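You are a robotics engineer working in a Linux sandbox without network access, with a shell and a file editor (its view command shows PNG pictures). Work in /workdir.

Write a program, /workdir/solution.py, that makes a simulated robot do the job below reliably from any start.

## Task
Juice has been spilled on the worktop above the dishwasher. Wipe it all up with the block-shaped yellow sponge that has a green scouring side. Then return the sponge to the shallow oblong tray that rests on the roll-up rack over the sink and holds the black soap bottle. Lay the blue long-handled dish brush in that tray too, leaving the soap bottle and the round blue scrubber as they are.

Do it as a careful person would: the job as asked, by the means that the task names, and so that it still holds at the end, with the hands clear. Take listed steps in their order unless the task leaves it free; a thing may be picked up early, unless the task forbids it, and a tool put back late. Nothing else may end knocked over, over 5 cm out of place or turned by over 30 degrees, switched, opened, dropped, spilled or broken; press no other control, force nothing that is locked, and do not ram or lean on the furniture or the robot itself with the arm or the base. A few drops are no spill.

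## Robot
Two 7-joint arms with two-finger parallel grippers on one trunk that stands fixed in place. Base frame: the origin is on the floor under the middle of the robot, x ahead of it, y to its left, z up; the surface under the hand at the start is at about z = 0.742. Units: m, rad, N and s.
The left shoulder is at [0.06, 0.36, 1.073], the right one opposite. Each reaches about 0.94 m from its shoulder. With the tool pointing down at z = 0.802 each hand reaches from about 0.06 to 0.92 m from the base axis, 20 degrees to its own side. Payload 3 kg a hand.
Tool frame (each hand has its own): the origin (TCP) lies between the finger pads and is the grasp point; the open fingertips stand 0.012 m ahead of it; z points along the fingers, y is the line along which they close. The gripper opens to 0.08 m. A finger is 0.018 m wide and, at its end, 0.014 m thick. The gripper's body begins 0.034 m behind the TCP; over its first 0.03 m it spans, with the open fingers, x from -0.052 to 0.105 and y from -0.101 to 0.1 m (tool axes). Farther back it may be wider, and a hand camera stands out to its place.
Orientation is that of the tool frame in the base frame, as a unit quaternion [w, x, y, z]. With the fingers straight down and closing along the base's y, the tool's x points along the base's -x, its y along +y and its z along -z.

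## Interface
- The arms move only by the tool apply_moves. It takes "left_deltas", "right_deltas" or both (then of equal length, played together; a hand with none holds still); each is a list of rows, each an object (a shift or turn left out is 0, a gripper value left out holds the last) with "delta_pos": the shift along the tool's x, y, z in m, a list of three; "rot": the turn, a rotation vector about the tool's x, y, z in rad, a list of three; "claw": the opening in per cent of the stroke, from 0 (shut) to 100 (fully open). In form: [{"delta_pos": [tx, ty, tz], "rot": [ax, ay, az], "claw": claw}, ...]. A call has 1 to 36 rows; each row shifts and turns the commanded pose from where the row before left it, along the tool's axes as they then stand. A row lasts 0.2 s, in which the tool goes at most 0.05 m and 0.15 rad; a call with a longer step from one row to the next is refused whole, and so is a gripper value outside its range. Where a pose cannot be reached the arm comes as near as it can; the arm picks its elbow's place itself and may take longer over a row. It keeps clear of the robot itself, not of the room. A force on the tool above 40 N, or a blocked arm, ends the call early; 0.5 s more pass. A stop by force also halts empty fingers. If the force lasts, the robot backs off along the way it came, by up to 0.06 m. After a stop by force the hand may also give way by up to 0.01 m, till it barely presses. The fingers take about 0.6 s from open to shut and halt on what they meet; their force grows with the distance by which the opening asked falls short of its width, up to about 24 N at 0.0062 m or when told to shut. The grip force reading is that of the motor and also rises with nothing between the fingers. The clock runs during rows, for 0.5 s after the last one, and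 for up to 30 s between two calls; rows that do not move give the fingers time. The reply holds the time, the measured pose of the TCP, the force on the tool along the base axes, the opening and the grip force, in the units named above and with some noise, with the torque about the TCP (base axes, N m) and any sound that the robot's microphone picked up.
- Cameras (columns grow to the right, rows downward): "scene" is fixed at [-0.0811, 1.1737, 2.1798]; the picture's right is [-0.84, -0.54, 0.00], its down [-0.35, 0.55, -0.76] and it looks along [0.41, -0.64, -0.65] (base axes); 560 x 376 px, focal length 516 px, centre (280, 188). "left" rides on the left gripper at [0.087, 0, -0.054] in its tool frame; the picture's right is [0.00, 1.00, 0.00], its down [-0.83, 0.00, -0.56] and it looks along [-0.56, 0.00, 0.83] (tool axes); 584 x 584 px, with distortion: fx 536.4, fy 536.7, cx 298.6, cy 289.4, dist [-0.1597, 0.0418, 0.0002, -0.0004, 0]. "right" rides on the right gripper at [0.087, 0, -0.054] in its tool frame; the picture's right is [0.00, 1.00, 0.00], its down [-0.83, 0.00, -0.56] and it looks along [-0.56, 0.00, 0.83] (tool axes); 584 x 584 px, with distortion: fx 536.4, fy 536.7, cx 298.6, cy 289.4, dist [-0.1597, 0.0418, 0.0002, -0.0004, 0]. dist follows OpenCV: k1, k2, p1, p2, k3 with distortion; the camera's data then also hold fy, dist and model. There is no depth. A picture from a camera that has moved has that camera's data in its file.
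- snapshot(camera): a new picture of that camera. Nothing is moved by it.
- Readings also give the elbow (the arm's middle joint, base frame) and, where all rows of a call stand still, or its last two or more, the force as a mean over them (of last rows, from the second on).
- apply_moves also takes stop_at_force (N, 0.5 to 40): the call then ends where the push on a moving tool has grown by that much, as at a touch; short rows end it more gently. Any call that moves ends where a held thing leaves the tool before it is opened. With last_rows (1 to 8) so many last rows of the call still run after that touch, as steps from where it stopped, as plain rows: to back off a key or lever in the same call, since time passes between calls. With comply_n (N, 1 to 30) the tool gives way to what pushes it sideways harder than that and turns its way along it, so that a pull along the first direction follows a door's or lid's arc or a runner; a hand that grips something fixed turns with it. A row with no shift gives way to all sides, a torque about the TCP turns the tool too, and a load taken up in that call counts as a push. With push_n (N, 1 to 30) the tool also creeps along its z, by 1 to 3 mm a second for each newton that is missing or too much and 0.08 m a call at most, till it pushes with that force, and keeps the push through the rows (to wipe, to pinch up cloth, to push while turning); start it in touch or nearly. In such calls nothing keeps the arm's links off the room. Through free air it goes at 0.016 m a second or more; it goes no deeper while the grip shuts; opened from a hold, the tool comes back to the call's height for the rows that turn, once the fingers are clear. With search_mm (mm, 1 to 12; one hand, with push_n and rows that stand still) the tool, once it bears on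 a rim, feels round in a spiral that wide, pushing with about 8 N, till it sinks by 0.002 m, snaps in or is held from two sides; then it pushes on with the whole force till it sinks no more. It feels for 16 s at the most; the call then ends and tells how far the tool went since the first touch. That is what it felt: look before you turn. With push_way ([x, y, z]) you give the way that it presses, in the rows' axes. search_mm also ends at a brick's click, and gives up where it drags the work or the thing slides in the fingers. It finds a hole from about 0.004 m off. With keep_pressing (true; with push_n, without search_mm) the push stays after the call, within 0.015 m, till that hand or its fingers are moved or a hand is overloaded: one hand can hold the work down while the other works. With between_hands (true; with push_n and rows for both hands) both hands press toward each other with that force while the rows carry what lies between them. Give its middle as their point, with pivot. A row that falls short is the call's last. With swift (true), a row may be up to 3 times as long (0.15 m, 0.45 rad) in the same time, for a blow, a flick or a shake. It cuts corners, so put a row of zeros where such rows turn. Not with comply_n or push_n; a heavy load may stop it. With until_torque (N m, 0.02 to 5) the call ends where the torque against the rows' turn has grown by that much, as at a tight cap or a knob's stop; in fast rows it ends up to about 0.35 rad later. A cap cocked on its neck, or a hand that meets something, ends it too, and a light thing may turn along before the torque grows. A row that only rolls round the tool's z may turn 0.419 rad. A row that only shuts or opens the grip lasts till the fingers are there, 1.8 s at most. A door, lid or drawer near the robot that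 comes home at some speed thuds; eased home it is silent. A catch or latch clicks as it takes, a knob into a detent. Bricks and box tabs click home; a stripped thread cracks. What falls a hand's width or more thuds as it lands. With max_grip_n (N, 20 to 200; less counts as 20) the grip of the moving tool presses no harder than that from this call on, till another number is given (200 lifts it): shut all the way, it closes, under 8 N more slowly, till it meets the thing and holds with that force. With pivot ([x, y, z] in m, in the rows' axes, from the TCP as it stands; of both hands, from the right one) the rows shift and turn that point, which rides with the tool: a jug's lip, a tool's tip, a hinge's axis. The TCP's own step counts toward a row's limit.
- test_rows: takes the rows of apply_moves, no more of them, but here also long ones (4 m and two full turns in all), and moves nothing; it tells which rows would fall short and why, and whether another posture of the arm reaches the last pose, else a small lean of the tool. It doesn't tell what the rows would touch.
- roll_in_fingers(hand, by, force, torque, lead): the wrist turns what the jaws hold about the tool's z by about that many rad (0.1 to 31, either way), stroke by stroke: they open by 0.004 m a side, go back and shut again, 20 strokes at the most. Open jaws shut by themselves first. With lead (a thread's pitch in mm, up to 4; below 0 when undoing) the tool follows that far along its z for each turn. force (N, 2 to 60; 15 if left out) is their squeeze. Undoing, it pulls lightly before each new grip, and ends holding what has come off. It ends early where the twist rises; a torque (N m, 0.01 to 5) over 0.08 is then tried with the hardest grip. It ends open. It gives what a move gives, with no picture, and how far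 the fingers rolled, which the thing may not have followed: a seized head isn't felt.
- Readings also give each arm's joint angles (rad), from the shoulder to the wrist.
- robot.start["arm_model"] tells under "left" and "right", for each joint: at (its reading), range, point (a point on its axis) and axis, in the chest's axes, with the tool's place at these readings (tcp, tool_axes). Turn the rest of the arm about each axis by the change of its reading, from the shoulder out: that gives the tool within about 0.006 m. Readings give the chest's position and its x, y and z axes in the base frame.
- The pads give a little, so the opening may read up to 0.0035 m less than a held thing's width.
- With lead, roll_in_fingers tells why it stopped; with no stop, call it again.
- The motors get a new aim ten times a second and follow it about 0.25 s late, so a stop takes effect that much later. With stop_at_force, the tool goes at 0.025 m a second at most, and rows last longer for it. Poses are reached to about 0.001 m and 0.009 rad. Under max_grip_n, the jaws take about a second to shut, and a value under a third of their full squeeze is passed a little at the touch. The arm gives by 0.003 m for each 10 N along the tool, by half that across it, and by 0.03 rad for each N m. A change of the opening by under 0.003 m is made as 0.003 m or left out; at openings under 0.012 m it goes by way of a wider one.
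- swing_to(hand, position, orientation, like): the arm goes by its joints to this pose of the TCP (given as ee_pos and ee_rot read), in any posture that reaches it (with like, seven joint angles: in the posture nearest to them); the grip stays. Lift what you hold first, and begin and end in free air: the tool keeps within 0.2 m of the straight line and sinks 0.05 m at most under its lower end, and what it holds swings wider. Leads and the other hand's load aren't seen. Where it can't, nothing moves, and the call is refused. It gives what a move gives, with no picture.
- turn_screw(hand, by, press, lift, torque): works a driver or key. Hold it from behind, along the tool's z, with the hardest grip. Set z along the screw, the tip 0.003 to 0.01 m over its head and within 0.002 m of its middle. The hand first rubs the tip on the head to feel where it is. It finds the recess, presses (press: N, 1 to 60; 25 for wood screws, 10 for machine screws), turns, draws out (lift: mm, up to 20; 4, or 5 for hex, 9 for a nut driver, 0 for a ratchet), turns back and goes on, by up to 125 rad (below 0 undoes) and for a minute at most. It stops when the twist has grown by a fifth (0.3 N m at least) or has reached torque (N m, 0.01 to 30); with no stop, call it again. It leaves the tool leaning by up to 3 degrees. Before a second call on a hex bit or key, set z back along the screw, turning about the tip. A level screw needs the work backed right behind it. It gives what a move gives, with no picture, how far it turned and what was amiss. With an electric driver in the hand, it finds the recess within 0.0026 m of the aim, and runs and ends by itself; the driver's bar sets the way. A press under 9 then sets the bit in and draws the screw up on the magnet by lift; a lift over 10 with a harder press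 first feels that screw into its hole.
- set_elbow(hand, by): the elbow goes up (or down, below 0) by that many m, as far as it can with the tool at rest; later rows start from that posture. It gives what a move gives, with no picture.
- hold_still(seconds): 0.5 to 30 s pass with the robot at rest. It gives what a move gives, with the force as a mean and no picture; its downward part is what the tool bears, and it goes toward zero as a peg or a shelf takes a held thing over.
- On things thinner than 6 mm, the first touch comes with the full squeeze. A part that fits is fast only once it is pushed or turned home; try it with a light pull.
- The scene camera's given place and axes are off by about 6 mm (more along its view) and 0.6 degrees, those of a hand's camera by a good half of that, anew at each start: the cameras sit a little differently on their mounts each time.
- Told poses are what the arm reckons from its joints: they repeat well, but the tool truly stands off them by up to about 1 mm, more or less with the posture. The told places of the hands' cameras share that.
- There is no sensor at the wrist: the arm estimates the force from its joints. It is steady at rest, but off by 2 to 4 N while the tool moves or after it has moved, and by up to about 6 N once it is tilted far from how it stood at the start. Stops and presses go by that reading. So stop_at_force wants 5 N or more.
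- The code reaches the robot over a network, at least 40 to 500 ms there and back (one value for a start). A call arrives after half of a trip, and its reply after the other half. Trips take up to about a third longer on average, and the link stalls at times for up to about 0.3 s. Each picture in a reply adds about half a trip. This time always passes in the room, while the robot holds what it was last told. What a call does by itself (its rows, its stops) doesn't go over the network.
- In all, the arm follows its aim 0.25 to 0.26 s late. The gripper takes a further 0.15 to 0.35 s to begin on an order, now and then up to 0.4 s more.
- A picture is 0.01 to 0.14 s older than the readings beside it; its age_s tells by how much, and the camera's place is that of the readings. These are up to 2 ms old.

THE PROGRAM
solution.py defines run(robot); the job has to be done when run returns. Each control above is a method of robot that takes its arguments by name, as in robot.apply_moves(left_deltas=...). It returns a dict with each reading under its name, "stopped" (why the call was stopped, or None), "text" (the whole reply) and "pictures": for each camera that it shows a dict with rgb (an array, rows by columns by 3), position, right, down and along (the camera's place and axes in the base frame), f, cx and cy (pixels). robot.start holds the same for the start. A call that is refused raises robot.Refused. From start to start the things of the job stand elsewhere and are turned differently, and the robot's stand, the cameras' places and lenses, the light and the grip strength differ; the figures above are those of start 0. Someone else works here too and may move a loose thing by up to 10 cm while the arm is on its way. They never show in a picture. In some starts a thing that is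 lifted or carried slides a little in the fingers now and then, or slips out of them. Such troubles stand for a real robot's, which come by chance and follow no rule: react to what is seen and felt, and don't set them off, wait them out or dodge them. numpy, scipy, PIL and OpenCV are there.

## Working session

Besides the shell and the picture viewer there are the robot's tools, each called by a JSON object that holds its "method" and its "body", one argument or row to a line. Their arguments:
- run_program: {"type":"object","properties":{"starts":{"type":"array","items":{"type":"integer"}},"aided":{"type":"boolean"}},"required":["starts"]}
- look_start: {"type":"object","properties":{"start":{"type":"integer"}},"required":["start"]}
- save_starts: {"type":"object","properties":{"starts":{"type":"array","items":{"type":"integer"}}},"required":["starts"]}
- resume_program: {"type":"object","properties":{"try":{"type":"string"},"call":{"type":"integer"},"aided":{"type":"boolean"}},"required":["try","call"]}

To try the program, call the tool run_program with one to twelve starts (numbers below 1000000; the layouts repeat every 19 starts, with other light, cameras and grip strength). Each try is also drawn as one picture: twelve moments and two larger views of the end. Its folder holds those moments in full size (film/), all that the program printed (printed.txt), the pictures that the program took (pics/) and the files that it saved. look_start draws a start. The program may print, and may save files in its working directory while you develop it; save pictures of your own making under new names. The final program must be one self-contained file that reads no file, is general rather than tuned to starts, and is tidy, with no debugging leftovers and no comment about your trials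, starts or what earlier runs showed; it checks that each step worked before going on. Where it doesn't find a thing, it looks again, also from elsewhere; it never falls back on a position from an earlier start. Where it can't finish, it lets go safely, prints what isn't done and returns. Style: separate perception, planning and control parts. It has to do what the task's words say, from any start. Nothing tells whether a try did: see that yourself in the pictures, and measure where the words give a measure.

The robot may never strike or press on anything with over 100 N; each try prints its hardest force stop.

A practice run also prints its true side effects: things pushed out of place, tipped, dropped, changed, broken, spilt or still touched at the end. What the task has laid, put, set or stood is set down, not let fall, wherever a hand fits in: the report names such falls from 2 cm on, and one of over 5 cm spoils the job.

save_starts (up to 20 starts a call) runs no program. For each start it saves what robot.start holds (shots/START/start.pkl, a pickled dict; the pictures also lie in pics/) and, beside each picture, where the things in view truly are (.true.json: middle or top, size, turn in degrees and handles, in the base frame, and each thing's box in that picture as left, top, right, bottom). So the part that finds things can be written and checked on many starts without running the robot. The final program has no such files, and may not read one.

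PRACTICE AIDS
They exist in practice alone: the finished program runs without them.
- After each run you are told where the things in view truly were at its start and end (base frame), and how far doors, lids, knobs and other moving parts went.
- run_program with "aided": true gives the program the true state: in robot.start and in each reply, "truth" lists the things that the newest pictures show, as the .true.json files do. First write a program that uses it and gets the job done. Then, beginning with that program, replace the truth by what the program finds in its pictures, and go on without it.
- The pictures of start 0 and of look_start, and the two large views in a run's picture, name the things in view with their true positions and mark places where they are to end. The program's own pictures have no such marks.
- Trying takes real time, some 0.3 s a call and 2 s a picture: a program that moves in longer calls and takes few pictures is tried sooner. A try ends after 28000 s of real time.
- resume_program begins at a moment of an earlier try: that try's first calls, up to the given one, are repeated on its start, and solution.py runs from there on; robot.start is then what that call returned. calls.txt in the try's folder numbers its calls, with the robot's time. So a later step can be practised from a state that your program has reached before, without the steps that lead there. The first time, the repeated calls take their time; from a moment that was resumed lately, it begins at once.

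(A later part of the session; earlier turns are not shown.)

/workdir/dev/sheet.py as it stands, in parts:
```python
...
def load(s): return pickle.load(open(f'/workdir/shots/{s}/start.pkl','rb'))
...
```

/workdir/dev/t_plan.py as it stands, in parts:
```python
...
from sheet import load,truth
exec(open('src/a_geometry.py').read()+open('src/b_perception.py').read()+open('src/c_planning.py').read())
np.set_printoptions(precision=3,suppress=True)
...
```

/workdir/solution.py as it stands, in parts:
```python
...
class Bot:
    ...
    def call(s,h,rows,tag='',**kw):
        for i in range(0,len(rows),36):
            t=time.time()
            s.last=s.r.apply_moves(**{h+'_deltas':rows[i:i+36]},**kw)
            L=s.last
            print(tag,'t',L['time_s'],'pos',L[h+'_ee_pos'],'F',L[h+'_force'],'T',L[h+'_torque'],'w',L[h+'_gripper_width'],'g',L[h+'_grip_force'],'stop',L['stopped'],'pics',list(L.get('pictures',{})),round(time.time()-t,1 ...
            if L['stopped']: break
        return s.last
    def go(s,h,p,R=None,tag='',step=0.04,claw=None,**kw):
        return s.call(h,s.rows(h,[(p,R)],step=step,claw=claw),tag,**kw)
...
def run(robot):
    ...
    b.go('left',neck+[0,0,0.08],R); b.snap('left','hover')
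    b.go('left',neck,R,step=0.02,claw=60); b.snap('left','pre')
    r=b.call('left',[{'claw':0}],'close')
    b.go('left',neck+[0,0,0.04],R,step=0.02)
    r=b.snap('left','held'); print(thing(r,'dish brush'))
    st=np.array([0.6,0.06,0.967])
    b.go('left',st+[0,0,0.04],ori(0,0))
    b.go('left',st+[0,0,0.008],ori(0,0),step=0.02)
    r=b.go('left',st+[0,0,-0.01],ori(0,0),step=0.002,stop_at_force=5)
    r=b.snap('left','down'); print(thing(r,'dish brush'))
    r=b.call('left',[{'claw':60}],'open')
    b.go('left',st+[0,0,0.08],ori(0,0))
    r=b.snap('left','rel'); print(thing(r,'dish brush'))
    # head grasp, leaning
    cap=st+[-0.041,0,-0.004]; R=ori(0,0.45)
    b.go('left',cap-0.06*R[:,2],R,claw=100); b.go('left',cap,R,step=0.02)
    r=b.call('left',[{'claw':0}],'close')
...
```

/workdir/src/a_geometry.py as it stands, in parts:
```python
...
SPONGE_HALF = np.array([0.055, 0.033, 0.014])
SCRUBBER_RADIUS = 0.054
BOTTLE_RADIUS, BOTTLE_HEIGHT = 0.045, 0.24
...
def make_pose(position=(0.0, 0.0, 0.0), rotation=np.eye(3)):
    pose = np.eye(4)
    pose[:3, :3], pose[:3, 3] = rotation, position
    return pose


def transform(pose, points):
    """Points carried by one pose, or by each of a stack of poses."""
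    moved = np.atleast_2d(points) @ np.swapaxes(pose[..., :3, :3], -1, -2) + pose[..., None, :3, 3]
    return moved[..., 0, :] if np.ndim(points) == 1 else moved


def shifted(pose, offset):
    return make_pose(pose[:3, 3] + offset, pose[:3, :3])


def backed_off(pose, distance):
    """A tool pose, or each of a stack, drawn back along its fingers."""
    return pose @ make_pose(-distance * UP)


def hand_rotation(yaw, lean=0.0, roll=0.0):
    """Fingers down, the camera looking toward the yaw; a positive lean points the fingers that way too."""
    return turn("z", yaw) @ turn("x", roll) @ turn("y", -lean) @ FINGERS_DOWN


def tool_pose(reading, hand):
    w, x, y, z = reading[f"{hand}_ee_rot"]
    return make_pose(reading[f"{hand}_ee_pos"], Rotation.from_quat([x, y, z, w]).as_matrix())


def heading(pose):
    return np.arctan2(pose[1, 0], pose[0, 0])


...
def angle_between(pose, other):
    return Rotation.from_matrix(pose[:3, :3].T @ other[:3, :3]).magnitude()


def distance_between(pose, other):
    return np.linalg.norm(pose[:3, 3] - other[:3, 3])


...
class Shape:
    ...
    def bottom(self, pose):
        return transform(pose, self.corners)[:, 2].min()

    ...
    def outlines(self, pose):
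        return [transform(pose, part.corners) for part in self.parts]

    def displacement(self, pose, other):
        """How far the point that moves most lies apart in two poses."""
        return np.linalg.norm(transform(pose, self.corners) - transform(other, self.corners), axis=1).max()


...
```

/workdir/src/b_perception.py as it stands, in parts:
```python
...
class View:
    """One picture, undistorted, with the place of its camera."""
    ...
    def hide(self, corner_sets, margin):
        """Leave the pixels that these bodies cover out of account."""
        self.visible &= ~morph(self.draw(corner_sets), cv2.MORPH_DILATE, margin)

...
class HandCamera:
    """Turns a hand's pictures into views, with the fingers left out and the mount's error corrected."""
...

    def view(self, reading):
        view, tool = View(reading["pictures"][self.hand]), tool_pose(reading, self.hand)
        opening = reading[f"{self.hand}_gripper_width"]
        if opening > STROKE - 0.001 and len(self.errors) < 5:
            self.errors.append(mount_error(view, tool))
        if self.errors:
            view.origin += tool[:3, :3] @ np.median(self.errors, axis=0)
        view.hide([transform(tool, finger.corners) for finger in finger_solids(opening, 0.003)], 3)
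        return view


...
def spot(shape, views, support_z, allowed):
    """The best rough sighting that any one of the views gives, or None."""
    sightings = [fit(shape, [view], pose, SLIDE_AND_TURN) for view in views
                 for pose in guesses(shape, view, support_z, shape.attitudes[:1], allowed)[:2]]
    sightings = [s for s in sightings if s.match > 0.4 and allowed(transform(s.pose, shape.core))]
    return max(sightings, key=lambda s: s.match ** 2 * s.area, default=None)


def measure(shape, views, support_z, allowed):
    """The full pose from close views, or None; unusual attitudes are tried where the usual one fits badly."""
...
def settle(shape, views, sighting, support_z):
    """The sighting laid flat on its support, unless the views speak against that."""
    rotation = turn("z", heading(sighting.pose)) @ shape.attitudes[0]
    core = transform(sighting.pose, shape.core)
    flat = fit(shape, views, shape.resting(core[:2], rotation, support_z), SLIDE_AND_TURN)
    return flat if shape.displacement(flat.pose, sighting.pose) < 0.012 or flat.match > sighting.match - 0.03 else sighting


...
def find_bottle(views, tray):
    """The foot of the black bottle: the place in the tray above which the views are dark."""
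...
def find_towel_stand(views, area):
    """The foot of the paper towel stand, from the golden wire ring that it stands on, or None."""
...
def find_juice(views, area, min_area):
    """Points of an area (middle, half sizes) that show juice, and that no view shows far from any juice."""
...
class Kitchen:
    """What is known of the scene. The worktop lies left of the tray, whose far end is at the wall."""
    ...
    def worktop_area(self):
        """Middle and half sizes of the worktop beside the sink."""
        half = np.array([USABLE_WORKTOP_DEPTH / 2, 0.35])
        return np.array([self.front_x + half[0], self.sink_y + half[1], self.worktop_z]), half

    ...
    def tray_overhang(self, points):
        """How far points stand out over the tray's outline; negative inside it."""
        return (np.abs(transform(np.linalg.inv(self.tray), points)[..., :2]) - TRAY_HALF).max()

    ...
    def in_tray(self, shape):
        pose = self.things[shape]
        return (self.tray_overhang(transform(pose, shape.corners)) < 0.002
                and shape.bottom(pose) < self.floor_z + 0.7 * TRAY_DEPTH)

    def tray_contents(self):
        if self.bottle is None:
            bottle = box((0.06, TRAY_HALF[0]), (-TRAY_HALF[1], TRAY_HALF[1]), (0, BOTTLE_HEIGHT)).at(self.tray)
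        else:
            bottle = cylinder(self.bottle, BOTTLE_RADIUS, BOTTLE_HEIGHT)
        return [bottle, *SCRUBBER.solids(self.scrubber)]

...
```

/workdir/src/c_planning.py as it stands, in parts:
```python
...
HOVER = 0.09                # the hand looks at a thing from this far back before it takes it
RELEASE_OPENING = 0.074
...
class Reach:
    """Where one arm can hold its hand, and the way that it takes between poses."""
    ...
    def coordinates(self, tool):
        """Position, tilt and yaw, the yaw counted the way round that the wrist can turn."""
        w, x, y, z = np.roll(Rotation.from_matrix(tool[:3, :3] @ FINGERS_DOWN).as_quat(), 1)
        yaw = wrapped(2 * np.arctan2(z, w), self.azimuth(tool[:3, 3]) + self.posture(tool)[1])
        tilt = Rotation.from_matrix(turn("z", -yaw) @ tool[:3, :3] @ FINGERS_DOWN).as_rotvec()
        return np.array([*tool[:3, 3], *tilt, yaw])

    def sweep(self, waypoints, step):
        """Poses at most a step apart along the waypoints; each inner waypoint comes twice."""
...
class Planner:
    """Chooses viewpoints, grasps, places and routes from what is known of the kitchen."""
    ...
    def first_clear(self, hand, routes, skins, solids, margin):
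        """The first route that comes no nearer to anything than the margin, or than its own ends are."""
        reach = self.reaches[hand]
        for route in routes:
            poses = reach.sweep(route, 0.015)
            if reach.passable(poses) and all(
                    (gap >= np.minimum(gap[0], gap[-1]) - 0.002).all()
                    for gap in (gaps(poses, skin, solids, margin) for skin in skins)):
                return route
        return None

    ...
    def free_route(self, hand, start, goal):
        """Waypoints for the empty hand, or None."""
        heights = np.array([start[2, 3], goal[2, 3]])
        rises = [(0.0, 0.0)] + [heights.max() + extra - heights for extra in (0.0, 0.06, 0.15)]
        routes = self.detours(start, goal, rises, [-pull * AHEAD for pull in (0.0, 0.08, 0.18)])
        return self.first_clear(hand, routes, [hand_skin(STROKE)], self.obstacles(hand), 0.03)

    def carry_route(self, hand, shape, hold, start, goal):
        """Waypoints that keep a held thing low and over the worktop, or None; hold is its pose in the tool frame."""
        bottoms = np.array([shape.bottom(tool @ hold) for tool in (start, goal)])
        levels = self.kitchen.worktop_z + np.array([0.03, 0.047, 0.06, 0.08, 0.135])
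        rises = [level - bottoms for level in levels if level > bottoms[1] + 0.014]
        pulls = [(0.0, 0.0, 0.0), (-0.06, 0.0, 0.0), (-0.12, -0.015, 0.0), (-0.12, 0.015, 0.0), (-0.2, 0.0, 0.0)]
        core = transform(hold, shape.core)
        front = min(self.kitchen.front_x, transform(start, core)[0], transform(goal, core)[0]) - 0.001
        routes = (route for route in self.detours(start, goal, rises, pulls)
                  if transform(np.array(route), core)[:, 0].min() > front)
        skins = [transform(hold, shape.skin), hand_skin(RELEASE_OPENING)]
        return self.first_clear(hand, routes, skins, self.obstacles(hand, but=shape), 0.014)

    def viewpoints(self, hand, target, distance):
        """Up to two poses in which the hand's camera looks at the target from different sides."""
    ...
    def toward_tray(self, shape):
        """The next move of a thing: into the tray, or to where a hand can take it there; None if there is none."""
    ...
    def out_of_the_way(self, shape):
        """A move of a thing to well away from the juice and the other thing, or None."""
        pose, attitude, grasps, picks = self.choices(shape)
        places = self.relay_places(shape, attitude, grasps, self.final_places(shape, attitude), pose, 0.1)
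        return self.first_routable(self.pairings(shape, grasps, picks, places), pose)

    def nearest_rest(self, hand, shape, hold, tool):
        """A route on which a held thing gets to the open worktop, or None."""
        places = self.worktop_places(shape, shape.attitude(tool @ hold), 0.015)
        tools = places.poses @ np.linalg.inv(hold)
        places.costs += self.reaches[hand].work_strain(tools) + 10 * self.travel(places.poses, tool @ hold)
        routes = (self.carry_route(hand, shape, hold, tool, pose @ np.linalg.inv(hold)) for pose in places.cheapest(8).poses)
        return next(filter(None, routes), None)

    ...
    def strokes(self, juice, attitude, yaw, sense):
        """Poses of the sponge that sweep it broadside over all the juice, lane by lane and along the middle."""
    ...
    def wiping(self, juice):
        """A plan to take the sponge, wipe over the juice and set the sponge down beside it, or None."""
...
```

```bash
cd /workdir && sed -i 's/(gap >= np.minimum(gap\[0\], gap\[-1\]) - 0.002)/(gap >= np.minimum(gap[0], gap[-1]) - 0.004)/; s/self.obstacles(hand, but=shape), 0.014)/self.obstacles(hand, but=shape), 0.016)/; s/self.obstacles(hand), 0.03)/self.obstacles(hand), 0.034)/' src/c_planning.py
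cat > src/d_control.py <<'E'
# ======================================================================================
# Control
# ======================================================================================

FAST, STEADY, CAREFUL, CREEPING = 0.045, 0.025, 0.012, 0.002        # metres a row
MAX_ROWS = 36
TOUCH_FORCE = 6.0
WIPING_FORCE = 6.0


class Setback(Exception):
    """A step did not go as planned; it may work from a fresh look."""


def rows_through(poses):
    rows = []
    for pose, following in zip(poses, poses[1:]):
        step = np.linalg.inv(pose) @ following
        rows.append({"delta_pos": step[:3, 3].tolist(), "rot": Rotation.from_matrix(step[:3, :3]).as_rotvec().tolist()})
    return rows


class Arm:
    """One arm with its gripper and camera."""

    def __init__(self, robot, hand):
        self.robot, self.hand = robot, hand
        self.reading = robot.start
        self.reach = Reach(robot.start, hand)
        self.camera = HandCamera(hand)
        self.load = None        # the shape that it holds
        self.hold = None        # and that shape's pose in the tool frame

    @property
    def pose(self):
        return tool_pose(self.reading, self.hand)

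    @property
    def opening(self):
        return self.reading[f"{self.hand}_gripper_width"]

    @property
    def grip_force(self):
        return self.reading[f"{self.hand}_grip_force"]

    def look(self):
        self.reading = self.robot.snapshot(camera=self.hand)
        return self.camera.view(self.reading)

    def play(self, rows, **options):
        """Play rows; returns why they were stopped, or None."""
        for first in range(0, len(rows), MAX_ROWS):
            try:
                self.reading = self.robot.apply_moves(**{f"{self.hand}_deltas": rows[first:first + MAX_ROWS]}, **options)
            except self.robot.Refused as refusal:
                raise Setback(f"a move was refused ({refusal})") from refusal
            if self.reading["stopped"]:
                return self.reading["stopped"]
        return None

    def is_at(self, pose, tolerance=0.004):
        return distance_between(self.pose, pose) < tolerance and angle_between(self.pose, pose) < 8 * tolerance

    def move(self, waypoints, step, **options):
        """Go through the waypoints and check the arrival."""
        for _ in range(2):
            stopped = self.play(rows_through(self.reach.sweep([self.pose, *waypoints], step)) + [{}], **options)
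            if stopped:
                raise Setback(f"the {self.hand} arm was stopped ({stopped})")
            if self.is_at(waypoints[-1]):
                return
            if not self.is_at(waypoints[-1], 0.03):
                break
            waypoints = waypoints[-1:]
        raise Setback(f"the {self.hand} arm fell short")

    def lower(self, expected_drop):
        """Go down until something bears the hand; returns whether anything did.

        The force reading drifts while the arm moves, so a touch well above the expected height is tried again.
        """
        floor = shifted(self.pose, -(expected_drop + 0.012) * UP)
        for _ in range(4):
            before = self.pose[2, 3]
            rows = rows_through(self.reach.sweep([self.pose, floor], CREEPING))
            if not self.play(rows, stop_at_force=TOUCH_FORCE):
                return False
            if self.pose[2, 3] - floor[2, 3] < 0.016 or before - self.pose[2, 3] < 0.003:
                break
        return True

    def rub(self, shifts):
        """Slide by each of these level shifts in turn while pressing down."""
        to_tool = self.pose[:3, :3].T
        pressing = {"push_n": WIPING_FORCE, "push_way": (to_tool @ -UP).tolist()}
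        for shift in shifts:
            count = int(np.linalg.norm(shift) / CAREFUL) + 1
            stopped = self.play([{}] + [{"delta_pos": (to_tool @ shift / count).tolist()}] * count, **pressing)
            if stopped:
                raise Setback(f"wiping was stopped ({stopped})")

    def set_opening(self, opening):
        self.play([{"claw": 100 * opening / STROKE}])
        self.play([{}])

    def grips_something(self):
        return self.opening > 0.005 and self.grip_force > 2.0


E
cat > src/e_job.py <<'E'
# ======================================================================================
# The job
# ======================================================================================

CLOSE_VIEW, WIDE_VIEW = 0.3, 0.45       # distances from which the hands look
SET_DOWN_FROM = 0.016


class Stuck(Exception):
    """The job cannot be carried on."""


class Job:
    def __init__(self, robot):
        self.robot = robot
        self.kitchen = Kitchen()
        self.arms = {hand: Arm(robot, hand) for hand in HANDS}
        self.planner = Planner(self.kitchen, {hand: arm.reach for hand, arm in self.arms.items()})
        self.heights = []       # measurements of the worktop's height

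    # ---- getting about

    def travel(self, arm, goal):
        if not arm.is_at(goal):
            route = self.planner.free_route(arm.hand, arm.pose, goal)
            if route is None:
                raise Setback(f"no clear way for the {arm.hand} hand")
            arm.move(route[1:], FAST)

    def use(self, hand):
        """The arm, once the other one is out of its way."""
        for other in self.arms.values():
            if other.hand != hand:
                self.travel(other, other.reach.parking)
        return self.arms[hand]

    # ---- looking

    def look_at(self, target, distance):
        """Views of a point from two sides, by the hand that is best placed for it."""
        def remoteness(hand):
            arm = self.arms[hand]
            return np.linalg.norm(target - arm.reach.shoulder) + 0.15 * arm.is_at(arm.reach.parking)

        options = [(hand, self.planner.viewpoints(hand, target, distance)) for hand in sorted(HANDS, key=remoteness)]
        hand, poses = max(options, key=lambda option: len(option[1]))
        arm, views = self.use(hand), []
        for pose in sorted(poses, key=lambda pose: distance_between(pose, arm.pose) + 0.1 * angle_between(pose, arm.pose)):
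            self.travel(arm, pose)
            views.append(arm.look())
        return views

    def search_points(self):
        """Points whose wide views together cover the worktop and the rack."""
        kitchen = self.kitchen
        return [np.array([kitchen.front_x + ahead, kitchen.sink_y + aside, kitchen.worktop_z])
                for ahead, aside in ((0.22, 0.3), (0.25, 0.02), (0.25, 0.55), (0.4, 0.25), (0.15, -0.2), (0.05, 0.3))]

    def without_scrubber(self, views):
        for view in views:
            view.hide(SCRUBBER.outlines(self.kitchen.scrubber), 8)
        return views

    def note_height(self, height):
        self.heights.append(height)
        self.kitchen.worktop_z = float(np.median(self.heights))

    def start_views(self):
        return [View(self.robot.start["pictures"]["scene"])] + [arm.camera.view(arm.reading) for arm in self.arms.values()]

    def lookouts(self):
        """Views from high up and near the robot, for when nothing is known yet."""
        for hand, yaw, lean in itertools.product(("right", "left"), (0.0, 0.6, -0.6), (0.2, -0.1)):
            arm = self.use(hand)
            self.travel(arm, make_pose(arm.reach.shoulder * [1, 0.5, 1] + [0.42, 0, 0.2], hand_rotation(yaw, lean)))
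            yield [arm.look()]

    def find_tray(self, start_views):
        """Find the scrubber roughly, then look at the tray around it."""
        kitchen = self.kitchen
        for views in itertools.chain([start_views], self.lookouts()):
            rough = spot(SCRUBBER, views, kitchen.floor_z, lambda point: 0.4 < point[0] < 1.2 and abs(point[1]) < 0.6)
            if rough:
                kitchen.scrubber, kitchen.tray = rough.pose, make_pose(rough.pose[:3, 3])
                if self.measure_tray():
                    return
        raise Stuck("the tray was not found")

    def measure_tray(self):
        """Measure the tray and what stands in it; returns whether that worked."""
        kitchen = self.kitchen
        for distance in (0.36, 0.44):
            views = self.look_at(transform(kitchen.tray, -0.04 * AHEAD), distance)
            scrubber = measure(SCRUBBER, views, kitchen.floor_z, lambda point: kitchen.tray_overhang(point) < 0.1)
            if scrubber is None or scrubber.match < FAIR_MATCH[SCRUBBER]:
                continue
            self.note_height(transform(scrubber.pose, SCRUBBER.core)[2] - SCRUBBER.core[2] - TRAY_FLOOR_ABOVE_WORKTOP)
            scrubber = settle(SCRUBBER, views, scrubber, kitchen.floor_z)
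            tray = find_tray(views, scrubber.pose[:3, 3], kitchen.floor_z)
            if tray.match > 0.08:
                kitchen.scrubber, kitchen.tray = scrubber.pose, tray.pose
                kitchen.bottle = find_bottle(views, tray.pose)
                return True
        return False

    def locate(self, shape):
        """Measure a thing where it was last seen; where it is not there, search for it."""
        kitchen = self.kitchen
        last = kitchen.things.pop(shape, None)
        target = None if last is None else transform(last, shape.middle)
        lookouts = self.search_points() if last is None else [target, *self.search_points()]
        for _ in range(14):
            if target is None:
                if not lookouts:
                    break
                views = self.without_scrubber(self.look_at(lookouts.pop(0), WIDE_VIEW))
                rough = spot(shape, views, kitchen.worktop_z, kitchen.within_bounds)
                target = rough and transform(rough.pose, shape.middle)
                continue
            target[2] = kitchen.support_z(target) + 0.02
            views = self.without_scrubber(self.look_at(target, CLOSE_VIEW))
            sighting = measure(shape, views, kitchen.support_z(target), kitchen.within_bounds)
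            if sighting is None or sighting.match < 0.4:
                target = None
                continue
            middle = transform(sighting.pose, shape.middle)
            if np.linalg.norm((middle - target)[:2]) > 0.06:
                target = middle
            elif sighting.match < FAIR_MATCH[shape]:
                target = None
            else:
                support_z = kitchen.support_z(transform(sighting.pose, shape.core))
                kitchen.things[shape] = settle(shape, views, sighting, support_z).pose
                return sighting
        raise Stuck(f"the {shape.name} was not found")

    def survey(self):
        kitchen = self.kitchen
        start_views = self.start_views()
        self.find_tray(start_views)
        views = []
        for point in self.search_points():
            pair = self.without_scrubber(self.look_at(point, WIDE_VIEW))
            views += pair
            kitchen.juice = find_juice(pair, kitchen.worktop_area(), 1e-4)
            if len(kitchen.juice):
                break
        else:
            raise Stuck("no juice was found on the worktop")
        kitchen.towel_stand = find_towel_stand(views + start_views[:1], kitchen.worktop_area())
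        for shape in (BRUSH, SPONGE):
            rough = spot(shape, views, kitchen.worktop_z, kitchen.within_bounds)
            if rough:
                kitchen.things[shape] = rough.pose
        self.locate(BRUSH)
        self.note_height(self.locate(SPONGE).pose[2, 3] - SPONGE_HALF[2])

    def juice_left(self):
        """The juice that two close views show in and around the spill."""
        kitchen = self.kitchen
        low, high = kitchen.juice.min(0), kitchen.juice.max(0)
        middle = np.array([*(low + high)[:2] / 2, kitchen.worktop_z])
        half = (high - low)[:2] / 2 + 0.07
        half[0] = min(half[0], middle[0] - kitchen.front_x + 0.02)
        views = self.look_at(middle, CLOSE_VIEW)
        if not views:
            raise Setback("the spill could not be looked at")
        for view in views:
            view.hide([corners for shape, pose in kitchen.things.items() for corners in shape.outlines(pose)], 12)
        return find_juice(views, (middle, half), 1.5e-5)

    # ---- handling

    def take(self, plan):
        """Close in on the thing, checking at each stage that it still lies there, and grip it."""
        shape, grasp, things = plan.shape, plan.grasp, self.kitchen.things
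        arm = self.use(plan.hand)
        self.travel(arm, backed_off(things[shape] @ grasp.pose, HOVER))
        for back, tolerance in ((0.035, 0.025), (0.0, 0.012), (None, 0.015)):
            sighting = fit(shape, self.without_scrubber([arm.look()]), things[shape], SLIDE_AND_TURN, stiffness=0.2)
            moved = np.linalg.norm(transform(sighting.pose - things[shape], grasp.pose[:3, 3]))
            if sighting.match < 0.5 or moved > tolerance or angle_between(sighting.pose, things[shape]) > 0.2:
                raise Setback(f"the {shape.name} is not where it was")
            if back is not None:
                things[shape] = sighting.pose
                arm.move([backed_off(things[shape] @ grasp.pose, back)], CAREFUL, **({} if back else {"stop_at_force": 10}))
        arm.set_opening(grasp.closure)
        if not arm.grips_something():
            raise Setback(f"the fingers missed the {shape.name}")
        arm.load, arm.hold = shape, np.linalg.inv(grasp.pose)
        self.seen_hold = self.hold_as_seen(arm, arm.hold)

    def hold_as_seen(self, arm, guess):
        """The held thing's pose in the tool frame, as the hand's camera shows it."""
        view, tool = arm.look(), arm.pose
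        sighting = fit(arm.load, [view], tool @ guess, BETWEEN_PADS, axes=tool[:3, :3], stiffness=0.2)
        if sighting.match < 0.4 or not arm.grips_something():
            raise Setback(f"the {arm.load.name} has left the fingers")
        return np.linalg.inv(tool) @ sighting.pose

    def check_hold(self, arm):
        """Follow a slide of the held thing in the fingers; returns whether there was one."""
        seen = self.hold_as_seen(arm, self.seen_hold)
        slid = arm.load.displacement(seen, self.seen_hold) > 0.005
        if slid:
            arm.hold, self.seen_hold = seen @ np.linalg.inv(self.seen_hold) @ arm.hold, seen
        return slid

    def carry(self, arm, goal):
        """Bring the held thing to rest at the goal, without letting go."""
        shape, route = arm.load, None
        for _ in range(12):
            if route is None:
                route = self.planner.carry_route(arm.hand, shape, arm.hold, arm.pose, goal @ np.linalg.inv(arm.hold))
                if route is None:
                    raise Setback(f"no clear way to carry the {shape.name}")
                route = [*route[1:-1], shifted(route[-1], SET_DOWN_FROM * UP)]
            arm.move([route.pop(0)], STEADY)
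            if self.check_hold(arm):
                route = None
            elif not route:
                if not arm.lower(SET_DOWN_FROM):
                    raise Setback(f"the {shape.name} met nothing to rest on")
                return
        raise Setback(f"the {shape.name} keeps sliding in the fingers")

    def release(self, arm):
        if arm.load:
            self.kitchen.things[arm.load] = arm.pose @ arm.hold
            arm.load = None
        if arm.opening < RELEASE_OPENING - 0.002:
            arm.set_opening(RELEASE_OPENING)
        arm.move([backed_off(arm.pose, 0.03), backed_off(arm.pose, HOVER)], STEADY)
        arm.set_opening(STROKE)

    def carry_out(self, plan):
        arm = self.arms[plan.hand]
        self.take(plan)
        if plan.strokes:
            self.carry(arm, plan.strokes[0])
            arm.rub(np.diff([stroke[:3, 3] for stroke in plan.strokes], axis=0))
            self.check_hold(arm)
        self.carry(arm, plan.goal)
        self.release(arm)
        self.locate(plan.shape)

    def let_go(self):
        """Set down whatever is still held, as near as is safe, and lift the hands clear."""
        for arm in self.arms.values():
            if arm.load and arm.grips_something():
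                try:
                    rest = self.planner.nearest_rest(arm.hand, arm.load, arm.hold, arm.pose)
                    if rest:
                        arm.move([*rest[1:-1], shifted(rest[-1], SET_DOWN_FROM * UP)], STEADY)
                except Setback as setback:
                    print(f"while setting down: {setback}")
                if arm.grips_something():
                    arm.lower(max(arm.load.bottom(arm.pose @ arm.hold) - self.kitchen.worktop_z, 0.0) + 0.02)
            if arm.load or arm.pose[2, 3] < self.kitchen.worktop_z + HOVER:
                self.release(arm)

    def persist(self, step, tries):
        """Repeat a step until it reports success; after a setback, let go and look afresh."""
        stale = False
        for _ in range(tries):
            try:
                if stale:
                    self.let_go()
                    for shape in list(self.kitchen.things):
                        self.locate(shape)
                    stale = False
                if step():
                    return
            except Setback as setback:
                print(f"trying again: {setback}")
                stale = True
        raise Stuck("too many attempts failed")

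    # ---- the steps

    def wipe_up(self):
        remaining = self.kitchen.juice

        def step():
            nonlocal remaining
            plan = self.planner.wiping(remaining) or self.planner.out_of_the_way(BRUSH)
            if plan is None:
                raise Stuck("there is no safe way to wipe")
            self.carry_out(plan)
            if plan.strokes:
                remaining = self.juice_left()
            return len(remaining) == 0

        self.persist(step, 10)

    def put_in_tray(self, shape):
        other = BRUSH if shape is SPONGE else SPONGE

        def step():
            if not self.kitchen.in_tray(shape):
                plan = self.planner.toward_tray(shape) or self.planner.out_of_the_way(other)
                if plan is None:
                    raise Stuck(f"there is no safe way to move the {shape.name}")
                self.carry_out(plan)
            return self.kitchen.in_tray(shape)

        self.persist(step, 12)

    def park(self):
        for arm in self.arms.values():
            self.travel(arm, arm.reach.parking)


def run(robot):
    job = Job(robot)
    job.survey()
    job.wipe_up()
    job.put_in_tray(SPONGE)
    job.put_in_tray(BRUSH)
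    job.park()
E
cat > dev/log.py <<'E'


# ---------------- dev logging (not part of the final program)
import time as _time, pickle as _pickle
np.set_printoptions(precision=3, suppress=True, linewidth=200)
_S = {"t": 0.0, "truth": {}, "n": 0}
def _log(*a): print("%6.1f" % _S["t"], *a)
def _note(r):
    _S["t"] = r.get("time_s", _S["t"])
    t = r.get("truth")
    if t:
        for x in (t["things"] if isinstance(t, dict) else t): _S["truth"][x["name"]] = x
def _err(shape, pose):
    x = _S["truth"].get(shape.name)
    s = "at %s yaw %.0f tilt %.0f bottom %.4f" % (transform(pose, shape.core), np.degrees(heading(pose)), np.degrees(np.arccos(min(1, pose[2, 2]))), shape.bottom(pose))
    if x:
        c = transform(pose, np.array([0.082, 0, 0.025]) if shape is BRUSH else np.zeros(3))
        s += " ERR %s yaw %.1f" % (np.round((c - x["centre"]) * 1e3, 1), (np.degrees(heading(pose)) - x["yaw"] + 90) % 180 - 90)
    return s
_play = Arm.play
def _p(self, rows, **o):
    r = _play(self, rows, **o); _note(self.reading); R = self.reading; h = self.hand
    _log("   mv", h[0], len(rows), {k: v for k, v in o.items() if k != "push_way"} or "", R[h + "_ee_pos"], "F", R[h + "_force"], "w", R[h + "_gripper_width"], R[h + "_grip_force"], (r or "")[:150])
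    return r
Arm.play = _p
_look = Arm.look
def _l(self):
    v = _look(self); _note(self.reading); _S["n"] += 1
    r = {k: x for k, x in self.reading.items() if k != "text"}
    _pickle.dump((r, self.camera.errors), open("v%02d.pkl" % _S["n"], "wb")); _log("   look", self.hand[0], "v%02d" % _S["n"])
    return v
Arm.look = _l
_fit = fit
_depth = [0]
def _wrap(name):
    f = globals()[name]
    def g(shape, *a, **k):
        _depth[0] += 1
        try: r = f(shape, *a, **k)
        finally: _depth[0] -= 1
        if _depth[0] == 0: _log(" ", name, shape.name, "none" if r is None else "m %.2f %s" % (r.match, _err(shape, r.pose)))
        return r
    globals()[name] = g
for _n in ("fit", "spot", "measure", "settle"): _wrap(_n)
def _wrapj(name, show):
    f = getattr(Job, name)
    def g(self, *a):
        if name == "carry_out":
            p = a[0]; G = p.grasp.pose
            _log("PLAN", p.shape.name, p.hand, "site", G[:3, 3], "tilt/yaw", self.arms[p.hand].reach.coordinates(self.kitchen.things[p.shape] @ G)[[3, 4, 6]], "goal", p.goal[:3, 3], "%.0f" % np.degrees(heading(p.goal)), "cost %.1f" % p.cost, "strokes", len(p.strokes))
        r = f(self, *a)
        if show: _log(name.upper(), show(self, r))
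        return r
    setattr(Job, name, g)
_wrapj("carry_out", None)
_wrapj("measure_tray", lambda j, r: (r, j.kitchen.tray[:3, 3], round(np.degrees(heading(j.kitchen.tray)), 1), j.kitchen.scrubber[:3, 3], j.kitchen.bottle, j.heights))
_wrapj("survey", lambda j, r: (np.array(j.heights), j.kitchen.towel_stand, len(j.kitchen.juice) * 0.04, j.kitchen.juice.min(0), j.kitchen.juice.max(0)))
_wrapj("juice_left", lambda j, r: (len(r) * 0.04, r.mean(0) if len(r) else None))
_wrapj("check_hold", lambda j, r: r)
E
cat > dev/build.sh <<'E'
#!/bin/sh
cd /workdir && cat src/*.py > solution.py && if [ "$1" = log ]; then cat dev/log.py >> solution.py; fi; python3 -m py_compile solution.py && wc -l solution.py
E
chmod +x dev/build.sh; dev/build.sh log
```

```text
1558 solution.py
```

{"method": "run_program", "body": {
  "starts": [0],
  "aided": true
}}

```text
start 0: the program crashed; ended at 4 s after 3 calls; force stops 0; side effects: none; picture: runs/007_start0/film.png
truly, at the start (base frame, m): sponge middle [0.58, 0.35, 0.929]; dish brush middle [0.769, 0.334, 0.94], turned -159.0 degrees; scrubber grip middle [0.778, -0.138, 1.0], turned -78.0 degrees; soap pump middle [0.892, -0.166, 1.147], slid to -0.0 (shut 0.0, open 0.011); rack rod middle [0.703, -0.122, 0.925], turned to 0.0 degrees (shut 0.0, open 42.0); rack rod middle [0.703, -0.137, 0.925], turned to 0.0 degrees (shut 0.0, open 42.0); rack rod middle [0.703, -0.107, 0.925], turned to 0.0 degrees (shut 0.0, open 42.0); rack rod middle [0.703, -0.152, 0.925], turned to -0.0 degrees (shut 0.0, open 42.0); rack rod middle [0.703, -0.092, 0.925], turned to -0.0 degrees (shut 0.0, open 42.0); rack rod middle [0.703, -0.167, 0.925], turned to -0.0 degrees (shut 0.0, open 42.0); rack rod middle [0.703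, -0.077, 0.925], turned to -0.0 degrees (shut 0.0, open 42.0); rack rod middle [0.703, -0.182, 0.925], turned to 0.0 degrees (shut 0.0, open 42.0); rack rod middle [0.703, -0.061, 0.925], turned to 0.0 degrees (shut 0.0, open 42.0); pot scrubber middle [0.778, -0.138, 0.953]; rack rod middle [0.703, -0.197, 0.925], turned to -0.0 degrees (shut 0.0, open 42.0); rack rod middle [0.703, -0.046, 0.925], turned to -0.0 degrees (shut 0.0, open 42.0)
truly, at the end (base frame, m): sponge middle [0.58, 0.35, 0.929]; dish brush middle [0.769, 0.334, 0.94], turned -159.0 degrees; scrubber grip middle [0.778, -0.138, 1.0], turned -78.0 degrees; rack rod middle [0.703, -0.122, 0.925], turned to 0.0 degrees (shut 0.0, open 42.0); rack rod middle [0.703, -0.137, 0.925], turned to 0.0 degrees (shut 0.0, open 42.0); rack rod middle [0.703, -0.107, 0.925], turned to 0.0 degrees (shut 0.0, open 42.0); rack rod middle [0.703, -0.152, 0.925], turned to -0.0 degrees (shut 0.0, open 42.0); rack rod middle [0.703, -0.092, 0.925], turned to -0.0 degrees (shut 0.0, open 42.0); rack rod middle [0.703, -0.167, 0.925], turned to -0.0 degrees (shut 0.0, open 42.0); rack rod middle [0.703, -0.077, 0.925], turned to -0.0 degrees (shut 0.0, open 42.0); rack rod middle [0.703, -0.182, 0.925], turned to 0.0 degrees (shut 0.0, open 42.0); rack rod middle [0.703, -0.061, 0.925], turned to 0.0 degrees (shut 0.0, open 42.0); rack rod middle [0.703, -0.197, 0.925], turned to -0.0 degrees (shut 0.0, open 42.0); pot scrubber middle [0.778, -0.138, 0.953]; soap pump middle [0.892, -0.166, 1.147], slid to -0.0 (shut 0.0, open 0.011); rack rod middle [0.703, -0.046, 0.925], turned to -0.0 degrees (shut 0.0, open 42.0)
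truly, parts that move: soap pump slides from 0 (shut) to 11 (open) mm: -0 at the start, -0 to -0 on the way, -0 at the end; rack rod turns from 0 (shut) to 42 (open) degrees: 0 at the start, 0 to 0 on the way, 0 at the end; rack rod turns from 0 (shut) to 42 (open) degrees: 0 at the start, 0 to 0 on the way, 0 at the end; rack rod turns from 0 (shut) to 42 (open) degrees: 0 at the start, 0 to 0 on the way, 0 at the end; rack rod turns from 0 (shut) to 42 (open) degrees: -0 at the start, -0 to -0 on the way, -0 at the end; rack rod turns from 0 (shut) to 42 (open) degrees: -0 at the start, -0 to -0 on the way, -0 at the end; rack rod turns from 0 (shut) to 42 (open) degrees: -0 at the start, -0 to -0 on the way, -0 at the end; rack rod turns from 0 (shut) to 42 (open) degrees: -0 at the start, -0 to -0 on the way, -0 at the end
   0.0   spot scrubber m 0.91 at [ 0.776 -0.137  0.972] yaw 127 tilt 0 bottom 0.9320
   2.9    mv l 7  [0.4191, 0.4401, 1.1927] F [-0.3, -0.3, 0.6] w 0.08 0.0 
   3.9    mv r 2  [0.6223, -0.1281, 1.177] F [-0.5, -3.5, -0.4] w 0.08 0.2 
Traceback (most recent call last):
  File "solution.py", line 1495, in run
    job.survey()
    ~~~~~~~~~~^^
  File "solution.py", line 1550, in g
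    r = f(self, *a)
  File "solution.py", line 1319, in survey
    self.find_tray(start_views)
    ~~~~~~~~~~~~~~^^^^^^^^^^^^^
  File "solution.py", line 1264, in find_tray
    if self.measure_tray():
       ~~~~~~~~~~~~~~~~~^^
  File "solution.py", line 1550, in g
    r = f(self, *a)
  File "solution.py", line 1272, in measure_tray
    views = self.look_at(transform(kitchen.tray, -0.04 * AHEAD), distance)
  File "solution.py", line 1229, in look_at
    views.append(arm.look())
                 ~~~~~~~~^^
  File "solution.py", line 1527, in _l
    v = _look(self); _note(self.reading); _S["n"] += 1
  File "solution.py", line 1118, in look
    return self.camera.view(self.reading)
           ~~~~~~~~~~~~~~~~^^^^^^^^^^^^^^
  File "solution.py", line 367, in view
    view, tool = View(reading["pictures"][self.hand]), tool_pose(reading, self.hand)
                                                       ~~~~~~~~~^^^^^^^^^^^^^^^^^^^^
  File "solution.py", line 74, in tool_pose
    w, x, y, z = reading[f"{hand}_ee_rot"]
                 ~~~~~~~^^^^^^^^^^^^^^^^^^
KeyError: 'right_ee_rot'
```

```bash
cd /workdir && python3 - <<'E'
p=open('src/b_perception.py').read()
p=p.replace('''    def view(self, reading):
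        view, tool = View(reading["pictures"][self.hand]), tool_pose(reading, self.hand)
        opening = reading[f"{self.hand}_gripper_width"]
''','''    def view(self, reply, tool, opening):
        view = View(reply["pictures"][self.hand])
''')
open('src/b_perception.py','w').write(p)
p=open('src/d_control.py').read()
p=p.replace('''        self.reading = self.robot.snapshot(camera=self.hand)
        return self.camera.view(self.reading)
''','''        return self.camera.view(self.robot.snapshot(camera=self.hand), self.pose, self.opening)
''')
open('src/d_control.py','w').write(p)
p=open('src/e_job.py').read()
p=p.replace('''        return [View(self.robot.start["pictures"]["scene"])] + [arm.camera.view(arm.reading) for arm in self.arms.values()]
''','''        start = self.robot.start
        return [View(start["pictures"]["scene"]), *(arm.camera.view(start, arm.pose, arm.opening) for arm in self.arms.values())]
''')
open('src/e_job.py','w').write(p)
p=open('dev/log.py').read()
old=p[p.index('_look = Arm.look'):p.index('_fit = fit')]
p=p.replace(old,'''_view = HandCamera.view
def _l(self, reply, tool, opening):
    v = _view(self, reply, tool, opening); _note(reply); _S["n"] += 1
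    _pickle.dump((reply["pictures"][self.hand], tool, opening, self.errors, self.hand, reply.get("truth")), open("v%02d.pkl" % _S["n"], "wb")); _log("   look", self.hand[0], "v%02d" % _S["n"])
    return v
HandCamera.view = _l
''')
open('dev/log.py','w').write(p)
E
dev/build.sh log; wc -l src/*
```

```text
1556 solution.py
  226 src/a_geometry.py
  434 src/b_perception.py
  409 src/c_planning.py
  108 src/d_control.py
  321 src/e_job.py
 1498 total
```

{"method": "run_program", "body": {
  "starts": [0],
  "aided": true
}}

```text
start 0: the program crashed; ended at 16 s after 10 calls; force stops 0; side effects: none; picture: runs/008_start0/film.png
truly, at the start (base frame, m): sponge middle [0.58, 0.35, 0.929]; dish brush middle [0.769, 0.334, 0.94], turned -159.0 degrees; scrubber grip middle [0.778, -0.138, 1.0], turned -78.0 degrees; soap pump middle [0.892, -0.166, 1.147], slid to -0.0 (shut 0.0, open 0.011); rack rod middle [0.703, -0.122, 0.925], turned to 0.0 degrees (shut 0.0, open 42.0); rack rod middle [0.703, -0.137, 0.925], turned to 0.0 degrees (shut 0.0, open 42.0); rack rod middle [0.703, -0.107, 0.925], turned to 0.0 degrees (shut 0.0, open 42.0); rack rod middle [0.703, -0.152, 0.925], turned to -0.0 degrees (shut 0.0, open 42.0); rack rod middle [0.703, -0.092, 0.925], turned to -0.0 degrees (shut 0.0, open 42.0); rack rod middle [0.703, -0.167, 0.925], turned to -0.0 degrees (shut 0.0, open 42.0); rack rod middle [0.703, -0.077, 0.925], turned to -0.0 degrees (shut 0.0, open 42.0); rack rod middle [0.703, -0.182, 0.925], turned to 0.0 degrees (shut 0.0, open 42.0); rack rod middle [0.703, -0.061, 0.925], turned to 0.0 degrees (shut 0.0, open 42.0); pot scrubber middle [0.778, -0.138, 0.953]; rack rod middle [0.703, -0.197, 0.925], turned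 to -0.0 degrees (shut 0.0, open 42.0); rack rod middle [0.703, -0.046, 0.925], turned to -0.0 degrees (shut 0.0, open 42.0)
truly, at the end (base frame, m): sponge middle [0.58, 0.35, 0.929]; dish brush middle [0.769, 0.334, 0.94], turned -159.0 degrees; pull-down spray head middle [0.741, -0.456, 1.174], slid to -0.0 (shut 0.0, open 0.058); roll-up drying rack middle [0.703, -0.288, 0.924], turned -90.0 degrees; rack rod middle [0.703, -0.243, 0.925], turned to -0.0 degrees (shut 0.0, open 42.0); rack rod middle [0.703, -0.228, 0.925], turned to -0.0 degrees (shut 0.0, open 42.0); tap spout middle [0.863, -0.456, 1.251], turned to 0.0 degrees (shut 0.0, open 35.0)
truly, parts that move: soap pump slides from 0 (shut) to 11 (open) mm: -0 at the start, -0 to -0 on the way, -0 at the end; rack rod turns from 0 (shut) to 42 (open) degrees: 0 at the start, 0 to 0 on the way, 0 at the end; rack rod turns from 0 (shut) to 42 (open) degrees: 0 at the start, 0 to 0 on the way, 0 at the end; rack rod turns from 0 (shut) to 42 (open) degrees: 0 at the start, 0 to 0 on the way, 0 at the end; rack rod turns from 0 (shut) to 42 (open) degrees: -0 at the start, -0 to -0 on the way, -0 at the end; rack rod turns from 0 (shut) to 42 (open) degrees: -0 at the start, -0 to -0 on the way, -0 at the end; rack rod turns from 0 (shut) to 42 (open) degrees: -0 at the start, -0 to -0 on the way, -0 at the end; rack rod turns from 0 (shut) to 42 (open) degrees: -0 at the start, -0 to -0 on the way, -0 at the end
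   0.0    look l v01
   0.0    look r v02
   0.0   spot scrubber m 0.91 at [ 0.776 -0.137  0.972] yaw 127 tilt 0 bottom 0.9320
   2.9    mv l 7  [0.4198, 0.4398, 1.1928] F [-0.6, -0.1, 0.5] w 0.08 0.0 
   3.9    mv r 2  [0.6218, -0.1283, 1.1767] F [-0.6, -3.4, -0.3] w 0.08 0.1 
   3.9    look r v03
   6.2    mv r 7  [0.6494, -0.2123, 1.1769] F [-1.9, -1.4, 0.5] w 0.08 0.1 
   6.2    look r v04
   6.2   measure scrubber m 0.90 at [ 0.778 -0.138  0.97 ] yaw 135 tilt 1 bottom 0.9285
   6.2   settle scrubber m 0.91 at [ 0.778 -0.139  0.97 ] yaw 131 tilt 0 bottom 0.9297
   6.2 MEASURE_TRAY (True, array([ 0.756, -0.153,  0.93 ]), np.float64(1.7), array([ 0.778, -0.139,  0.93 ]), array([ 0.882, -0.161,  0.93 ]), [np.float64(0.912740924082378)])
  11.6    mv r 9  [0.4192, -0.44, 1.1922] F [-2.1, -2.4, 0.0] w 0.08 0.0 
  13.4    mv l 6  [0.4901, 0.3631, 1.2318] F [-0.5, -0.8, 0.1] w 0.08 0.1 
  13.4    look l v05
  15.8    mv l 7  [0.4708, 0.2356, 1.233] F [-0.5, 0.0, -0.1] w 0.08 0.1 
  15.8    look l v06
  15.8   spot dish brush m 0.87 at [0.692 0.307 0.945] yaw 21 tilt 0 bottom 0.9127 ERR [-2.9  1.2 -2.6] yaw 0.1
Traceback (most recent call last):
  File "solution.py", line 1494, in run
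    job.survey()
    ~~~~~~~~~~^^
  File "solution.py", line 1548, in g
    r = f(self, *a)
  File "solution.py", line 1330, in survey
    rough = spot(shape, views, kitchen.worktop_z, kitchen.within_bounds)
  File "solution.py", line 1538, in g
    if _depth[0] == 0: _log(" ", name, shape.name, "none" if r is None else "m %.2f %s" % (r.match, _err(shape, r.pose)))
                                                                                                    ~~~~^^^^^^^^^^^^^^^
  File "solution.py", line 1516, in _err
    s += " ERR %s yaw %.1f" % (np.round((c - x["centre"]) * 1e3, 1), (np.degrees(heading(pose)) - x["yaw"] + 90) % 180 - 90)
                                                                                                  ~^^^^^^^
KeyError: 'yaw'
```

```bash
cd /workdir && sed -i 's/- x\["yaw"\] + 90/- x.get("yaw", 92) + 90/' dev/log.py && sed -i 's/return \[bottle, \*SCRUBBER.solids(self.scrubber)\]/return [bottle, cylinder(self.scrubber[:3, 3], SCRUBBER_RADIUS, SCRUBBER_HEIGHT)]/' src/b_perception.py && sed -i 's/^SCRUBBER_RADIUS = 0.054/SCRUBBER_RADIUS, SCRUBBER_HEIGHT = 0.054, 0.098/' src/a_geometry.py && dev/build.sh log
```

```text
1556 solution.py
```

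{"method": "run_program", "body": {
  "starts": [0],
  "aided": true
}}

```text
start 0: the program crashed; ended at 614 s after 457 calls; force stops 0; side effects: none; picture: runs/009_start0/film.png
truly, at the start (base frame, m): sponge middle [0.58, 0.35, 0.929]; dish brush middle [0.769, 0.334, 0.94], turned -159.0 degrees; scrubber grip middle [0.778, -0.138, 1.0], turned -78.0 degrees; soap pump middle [0.892, -0.166, 1.147], slid to -0.0 (shut 0.0, open 0.011); rack rod middle [0.703, -0.122, 0.925], turned to 0.0 degrees (shut 0.0, open 42.0); rack rod middle [0.703, -0.137, 0.925], turned to 0.0 degrees (shut 0.0, open 42.0); rack rod middle [0.703, -0.107, 0.925], turned to 0.0 degrees (shut 0.0, open 42.0); rack rod middle [0.703, -0.152, 0.925], turned to -0.0 degrees (shut 0.0, open 42.0); rack rod middle [0.703, -0.092, 0.925], turned to -0.0 degrees (shut 0.0, open 42.0); rack rod middle [0.703, -0.167, 0.925], turned to -0.0 degrees (shut 0.0, open 42.0); rack rod middle [0.703, -0.077, 0.925], turned to -0.0 degrees (shut 0.0, open 42.0); rack rod middle [0.703, -0.182, 0.925], turned to 0.0 degrees (shut 0.0, open 42.0); rack rod middle [0.703, -0.061, 0.925], turned to 0.0 degrees (shut 0.0, open 42.0); pot scrubber middle [0.778, -0.138, 0.953]; rack rod middle [0.703, -0.197, 0.925], turned to -0.0 degrees (shut 0.0, open 42.0); rack rod middle [0.703, -0.046, 0.925], turned to -0.0 degrees (shut 0.0, open 42.0)
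truly, at the end (base frame, m): sponge middle [0.741, 0.307, 0.929]; dish brush middle [0.588, 0.175, 0.931], turned 161.0 degrees; paper towel roll middle [0.866, 0.562, 1.062], turned -90.0 degrees; pull-down spray head middle [0.741, -0.456, 1.174], slid to -0.0 (shut 0.0, open 0.058); paper towel holder middle [0.866, 0.562, 1.078], turned -90.0 degrees; roll-up drying rack middle [0.703, -0.288, 0.924], turned -90.0 degrees; rack rod middle [0.703, -0.243, 0.925], turned to -0.0 degrees (shut 0.0, open 42.0); rack rod middle [0.703, -0.046, 0.925], turned to -0.0 degrees (shut 0.0, open 42.0); rack rod middle [0.703, -0.228, 0.925], turned to -0.0 degrees (shut 0.0, open 42.0); tap spout middle [0.863, -0.456, 1.251], turned to 0.0 degrees (shut 0.0, open 35.0)
truly, parts that move: soap pump slides from 0 (shut) to 11 (open) mm: -0 at the start, -0 to -0 on the way, -0 at the end; rack rod turns from 0 (shut) to 42 (open) degrees: 0 at the start, 0 to 0 on the way, 0 at the end; rack rod turns from 0 (shut) to 42 (open) degrees: 0 at the start, 0 to 0 on the way, 0 at the end; rack rod turns from 0 (shut) to 42 (open) degrees: 0 at the start, 0 to 0 on the way, 0 at the end; rack rod turns from 0 (shut) to 42 (open) degrees: -0 at the start, -0 to -0 on the way, -0 at the end; rack rod turns from 0 (shut) to 42 (open) degrees: -0 at the start, -0 to -0 on the way, -0 at the end; rack rod turns from 0 (shut) to 42 (open) degrees: -0 at the start, -0 to -0 on the way, -0 at the end; rack rod turns from 0 (shut) to 42 (open) degrees: -0 at the start, -0 to -0 on the way, -0 at the end
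  mv l 1  [0.7419, 0.3091, 0.9353] F [-1.6, 0.9, 0.5] w 0.0414 6.7 
 596.2    look l v166
 596.2   fit sponge m 0.98 at [0.741 0.309 0.93 ] yaw 0 tilt 1 bottom 0.9150 ERR [-1.4  0.1  0.7] yaw 88.5
 597.8    mv l 3  [0.7415, 0.3093, 0.9639] F [-0.4, 0.2, -0.2] w 0.0432 6.3 
 597.8    look l v167
 597.8   fit sponge m 0.98 at [0.741 0.309 0.957] yaw 0 tilt 1 bottom 0.9415 ERR [-0.4  0.3 -0.1] yaw 88.5
 597.8 CHECK_HOLD False
 599.1    mv l 2  [0.7413, 0.3079, 0.9639] F [-0.4, 0.8, -0.3] w 0.0432 5.8 
 599.1    look l v168
 599.1   fit sponge m 0.98 at [0.74  0.308 0.956] yaw 0 tilt 1 bottom 0.9414 ERR [-0.9 -0.1  0.4] yaw 88.0
 599.1 CHECK_HOLD False
 600.6    mv l 2  [0.7406, 0.307, 0.95] F [-1.4, 0.0, 0.4] w 0.0432 6.2 
 600.6    look l v169
 600.6   fit sponge m 0.98 at [0.739 0.307 0.942] yaw -0 tilt 0 bottom 0.9275 ERR [-0.9  0.  -0.1] yaw 88.0
 600.6 CHECK_HOLD False
 604.1    mv l 15 {'stop_at_force': 6.0} [0.7408, 0.3071, 0.9324] F [-1.4, -0.8, 3.6] w 0.0435 7.0 stopped in row 13 (left hand): the force on the tool changed by as much as was asked; the commanded pose now lies on the row's line, as far along as t
 605.4    mv l 1  [0.7411, 0.307, 0.9311] F [-1.3, 0.5, 1.5] w 0.0744 0.1 
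 606.2    mv l 1  [0.7411, 0.307, 0.9313] F [-1.4, 0.6, 1.5] w 0.0744 0.0 
 608.2    mv l 7  [0.7404, 0.3074, 1.021] F [-1.4, 0.4, 0.5] w 0.0744 0.0 
 609.3    mv l 1  [0.7404, 0.3073, 1.0211] F [-1.5, 0.4, 0.3] w 0.08 0.0 
 610.1    mv l 1  [0.7404, 0.3073, 1.0211] F [-1.5, 0.6, 0.4] w 0.08 0.0 
 611.5    mv l 4  [0.6636, 0.2811, 1.1288] F [-1.7, -0.1, -0.1] w 0.08 0.1 
 611.5    look l v170
 613.8    mv l 7  [0.6693, 0.345, 1.1277] F [-1.6, 0.5, 0.6] w 0.08 0.1 
 613.8    look l v171
 613.8   measure sponge m 0.98 at [0.74  0.307 0.926] yaw 0 tilt 1 bottom 0.9108 ERR [-1.1  0.1 -3.1] yaw 88.3
 613.8   settle sponge m 0.98 at [0.739 0.307 0.927] yaw 0 tilt 0 bottom 0.9130 ERR [-1.6  0.1 -2. ] yaw 88.2
Traceback (most recent call last):
  File "solution.py", line 1497, in run
    job.put_in_tray(BRUSH)
    ~~~~~~~~~~~~~~~^^^^^^^
  File "solution.py", line 1485, in put_in_tray
    self.persist(step, 12)
    ~~~~~~~~~~~~^^^^^^^^^^
  File "solution.py", line 1455, in persist
    raise Stuck("too many attempts failed")
<run_path>.Stuck: too many attempts failed
```

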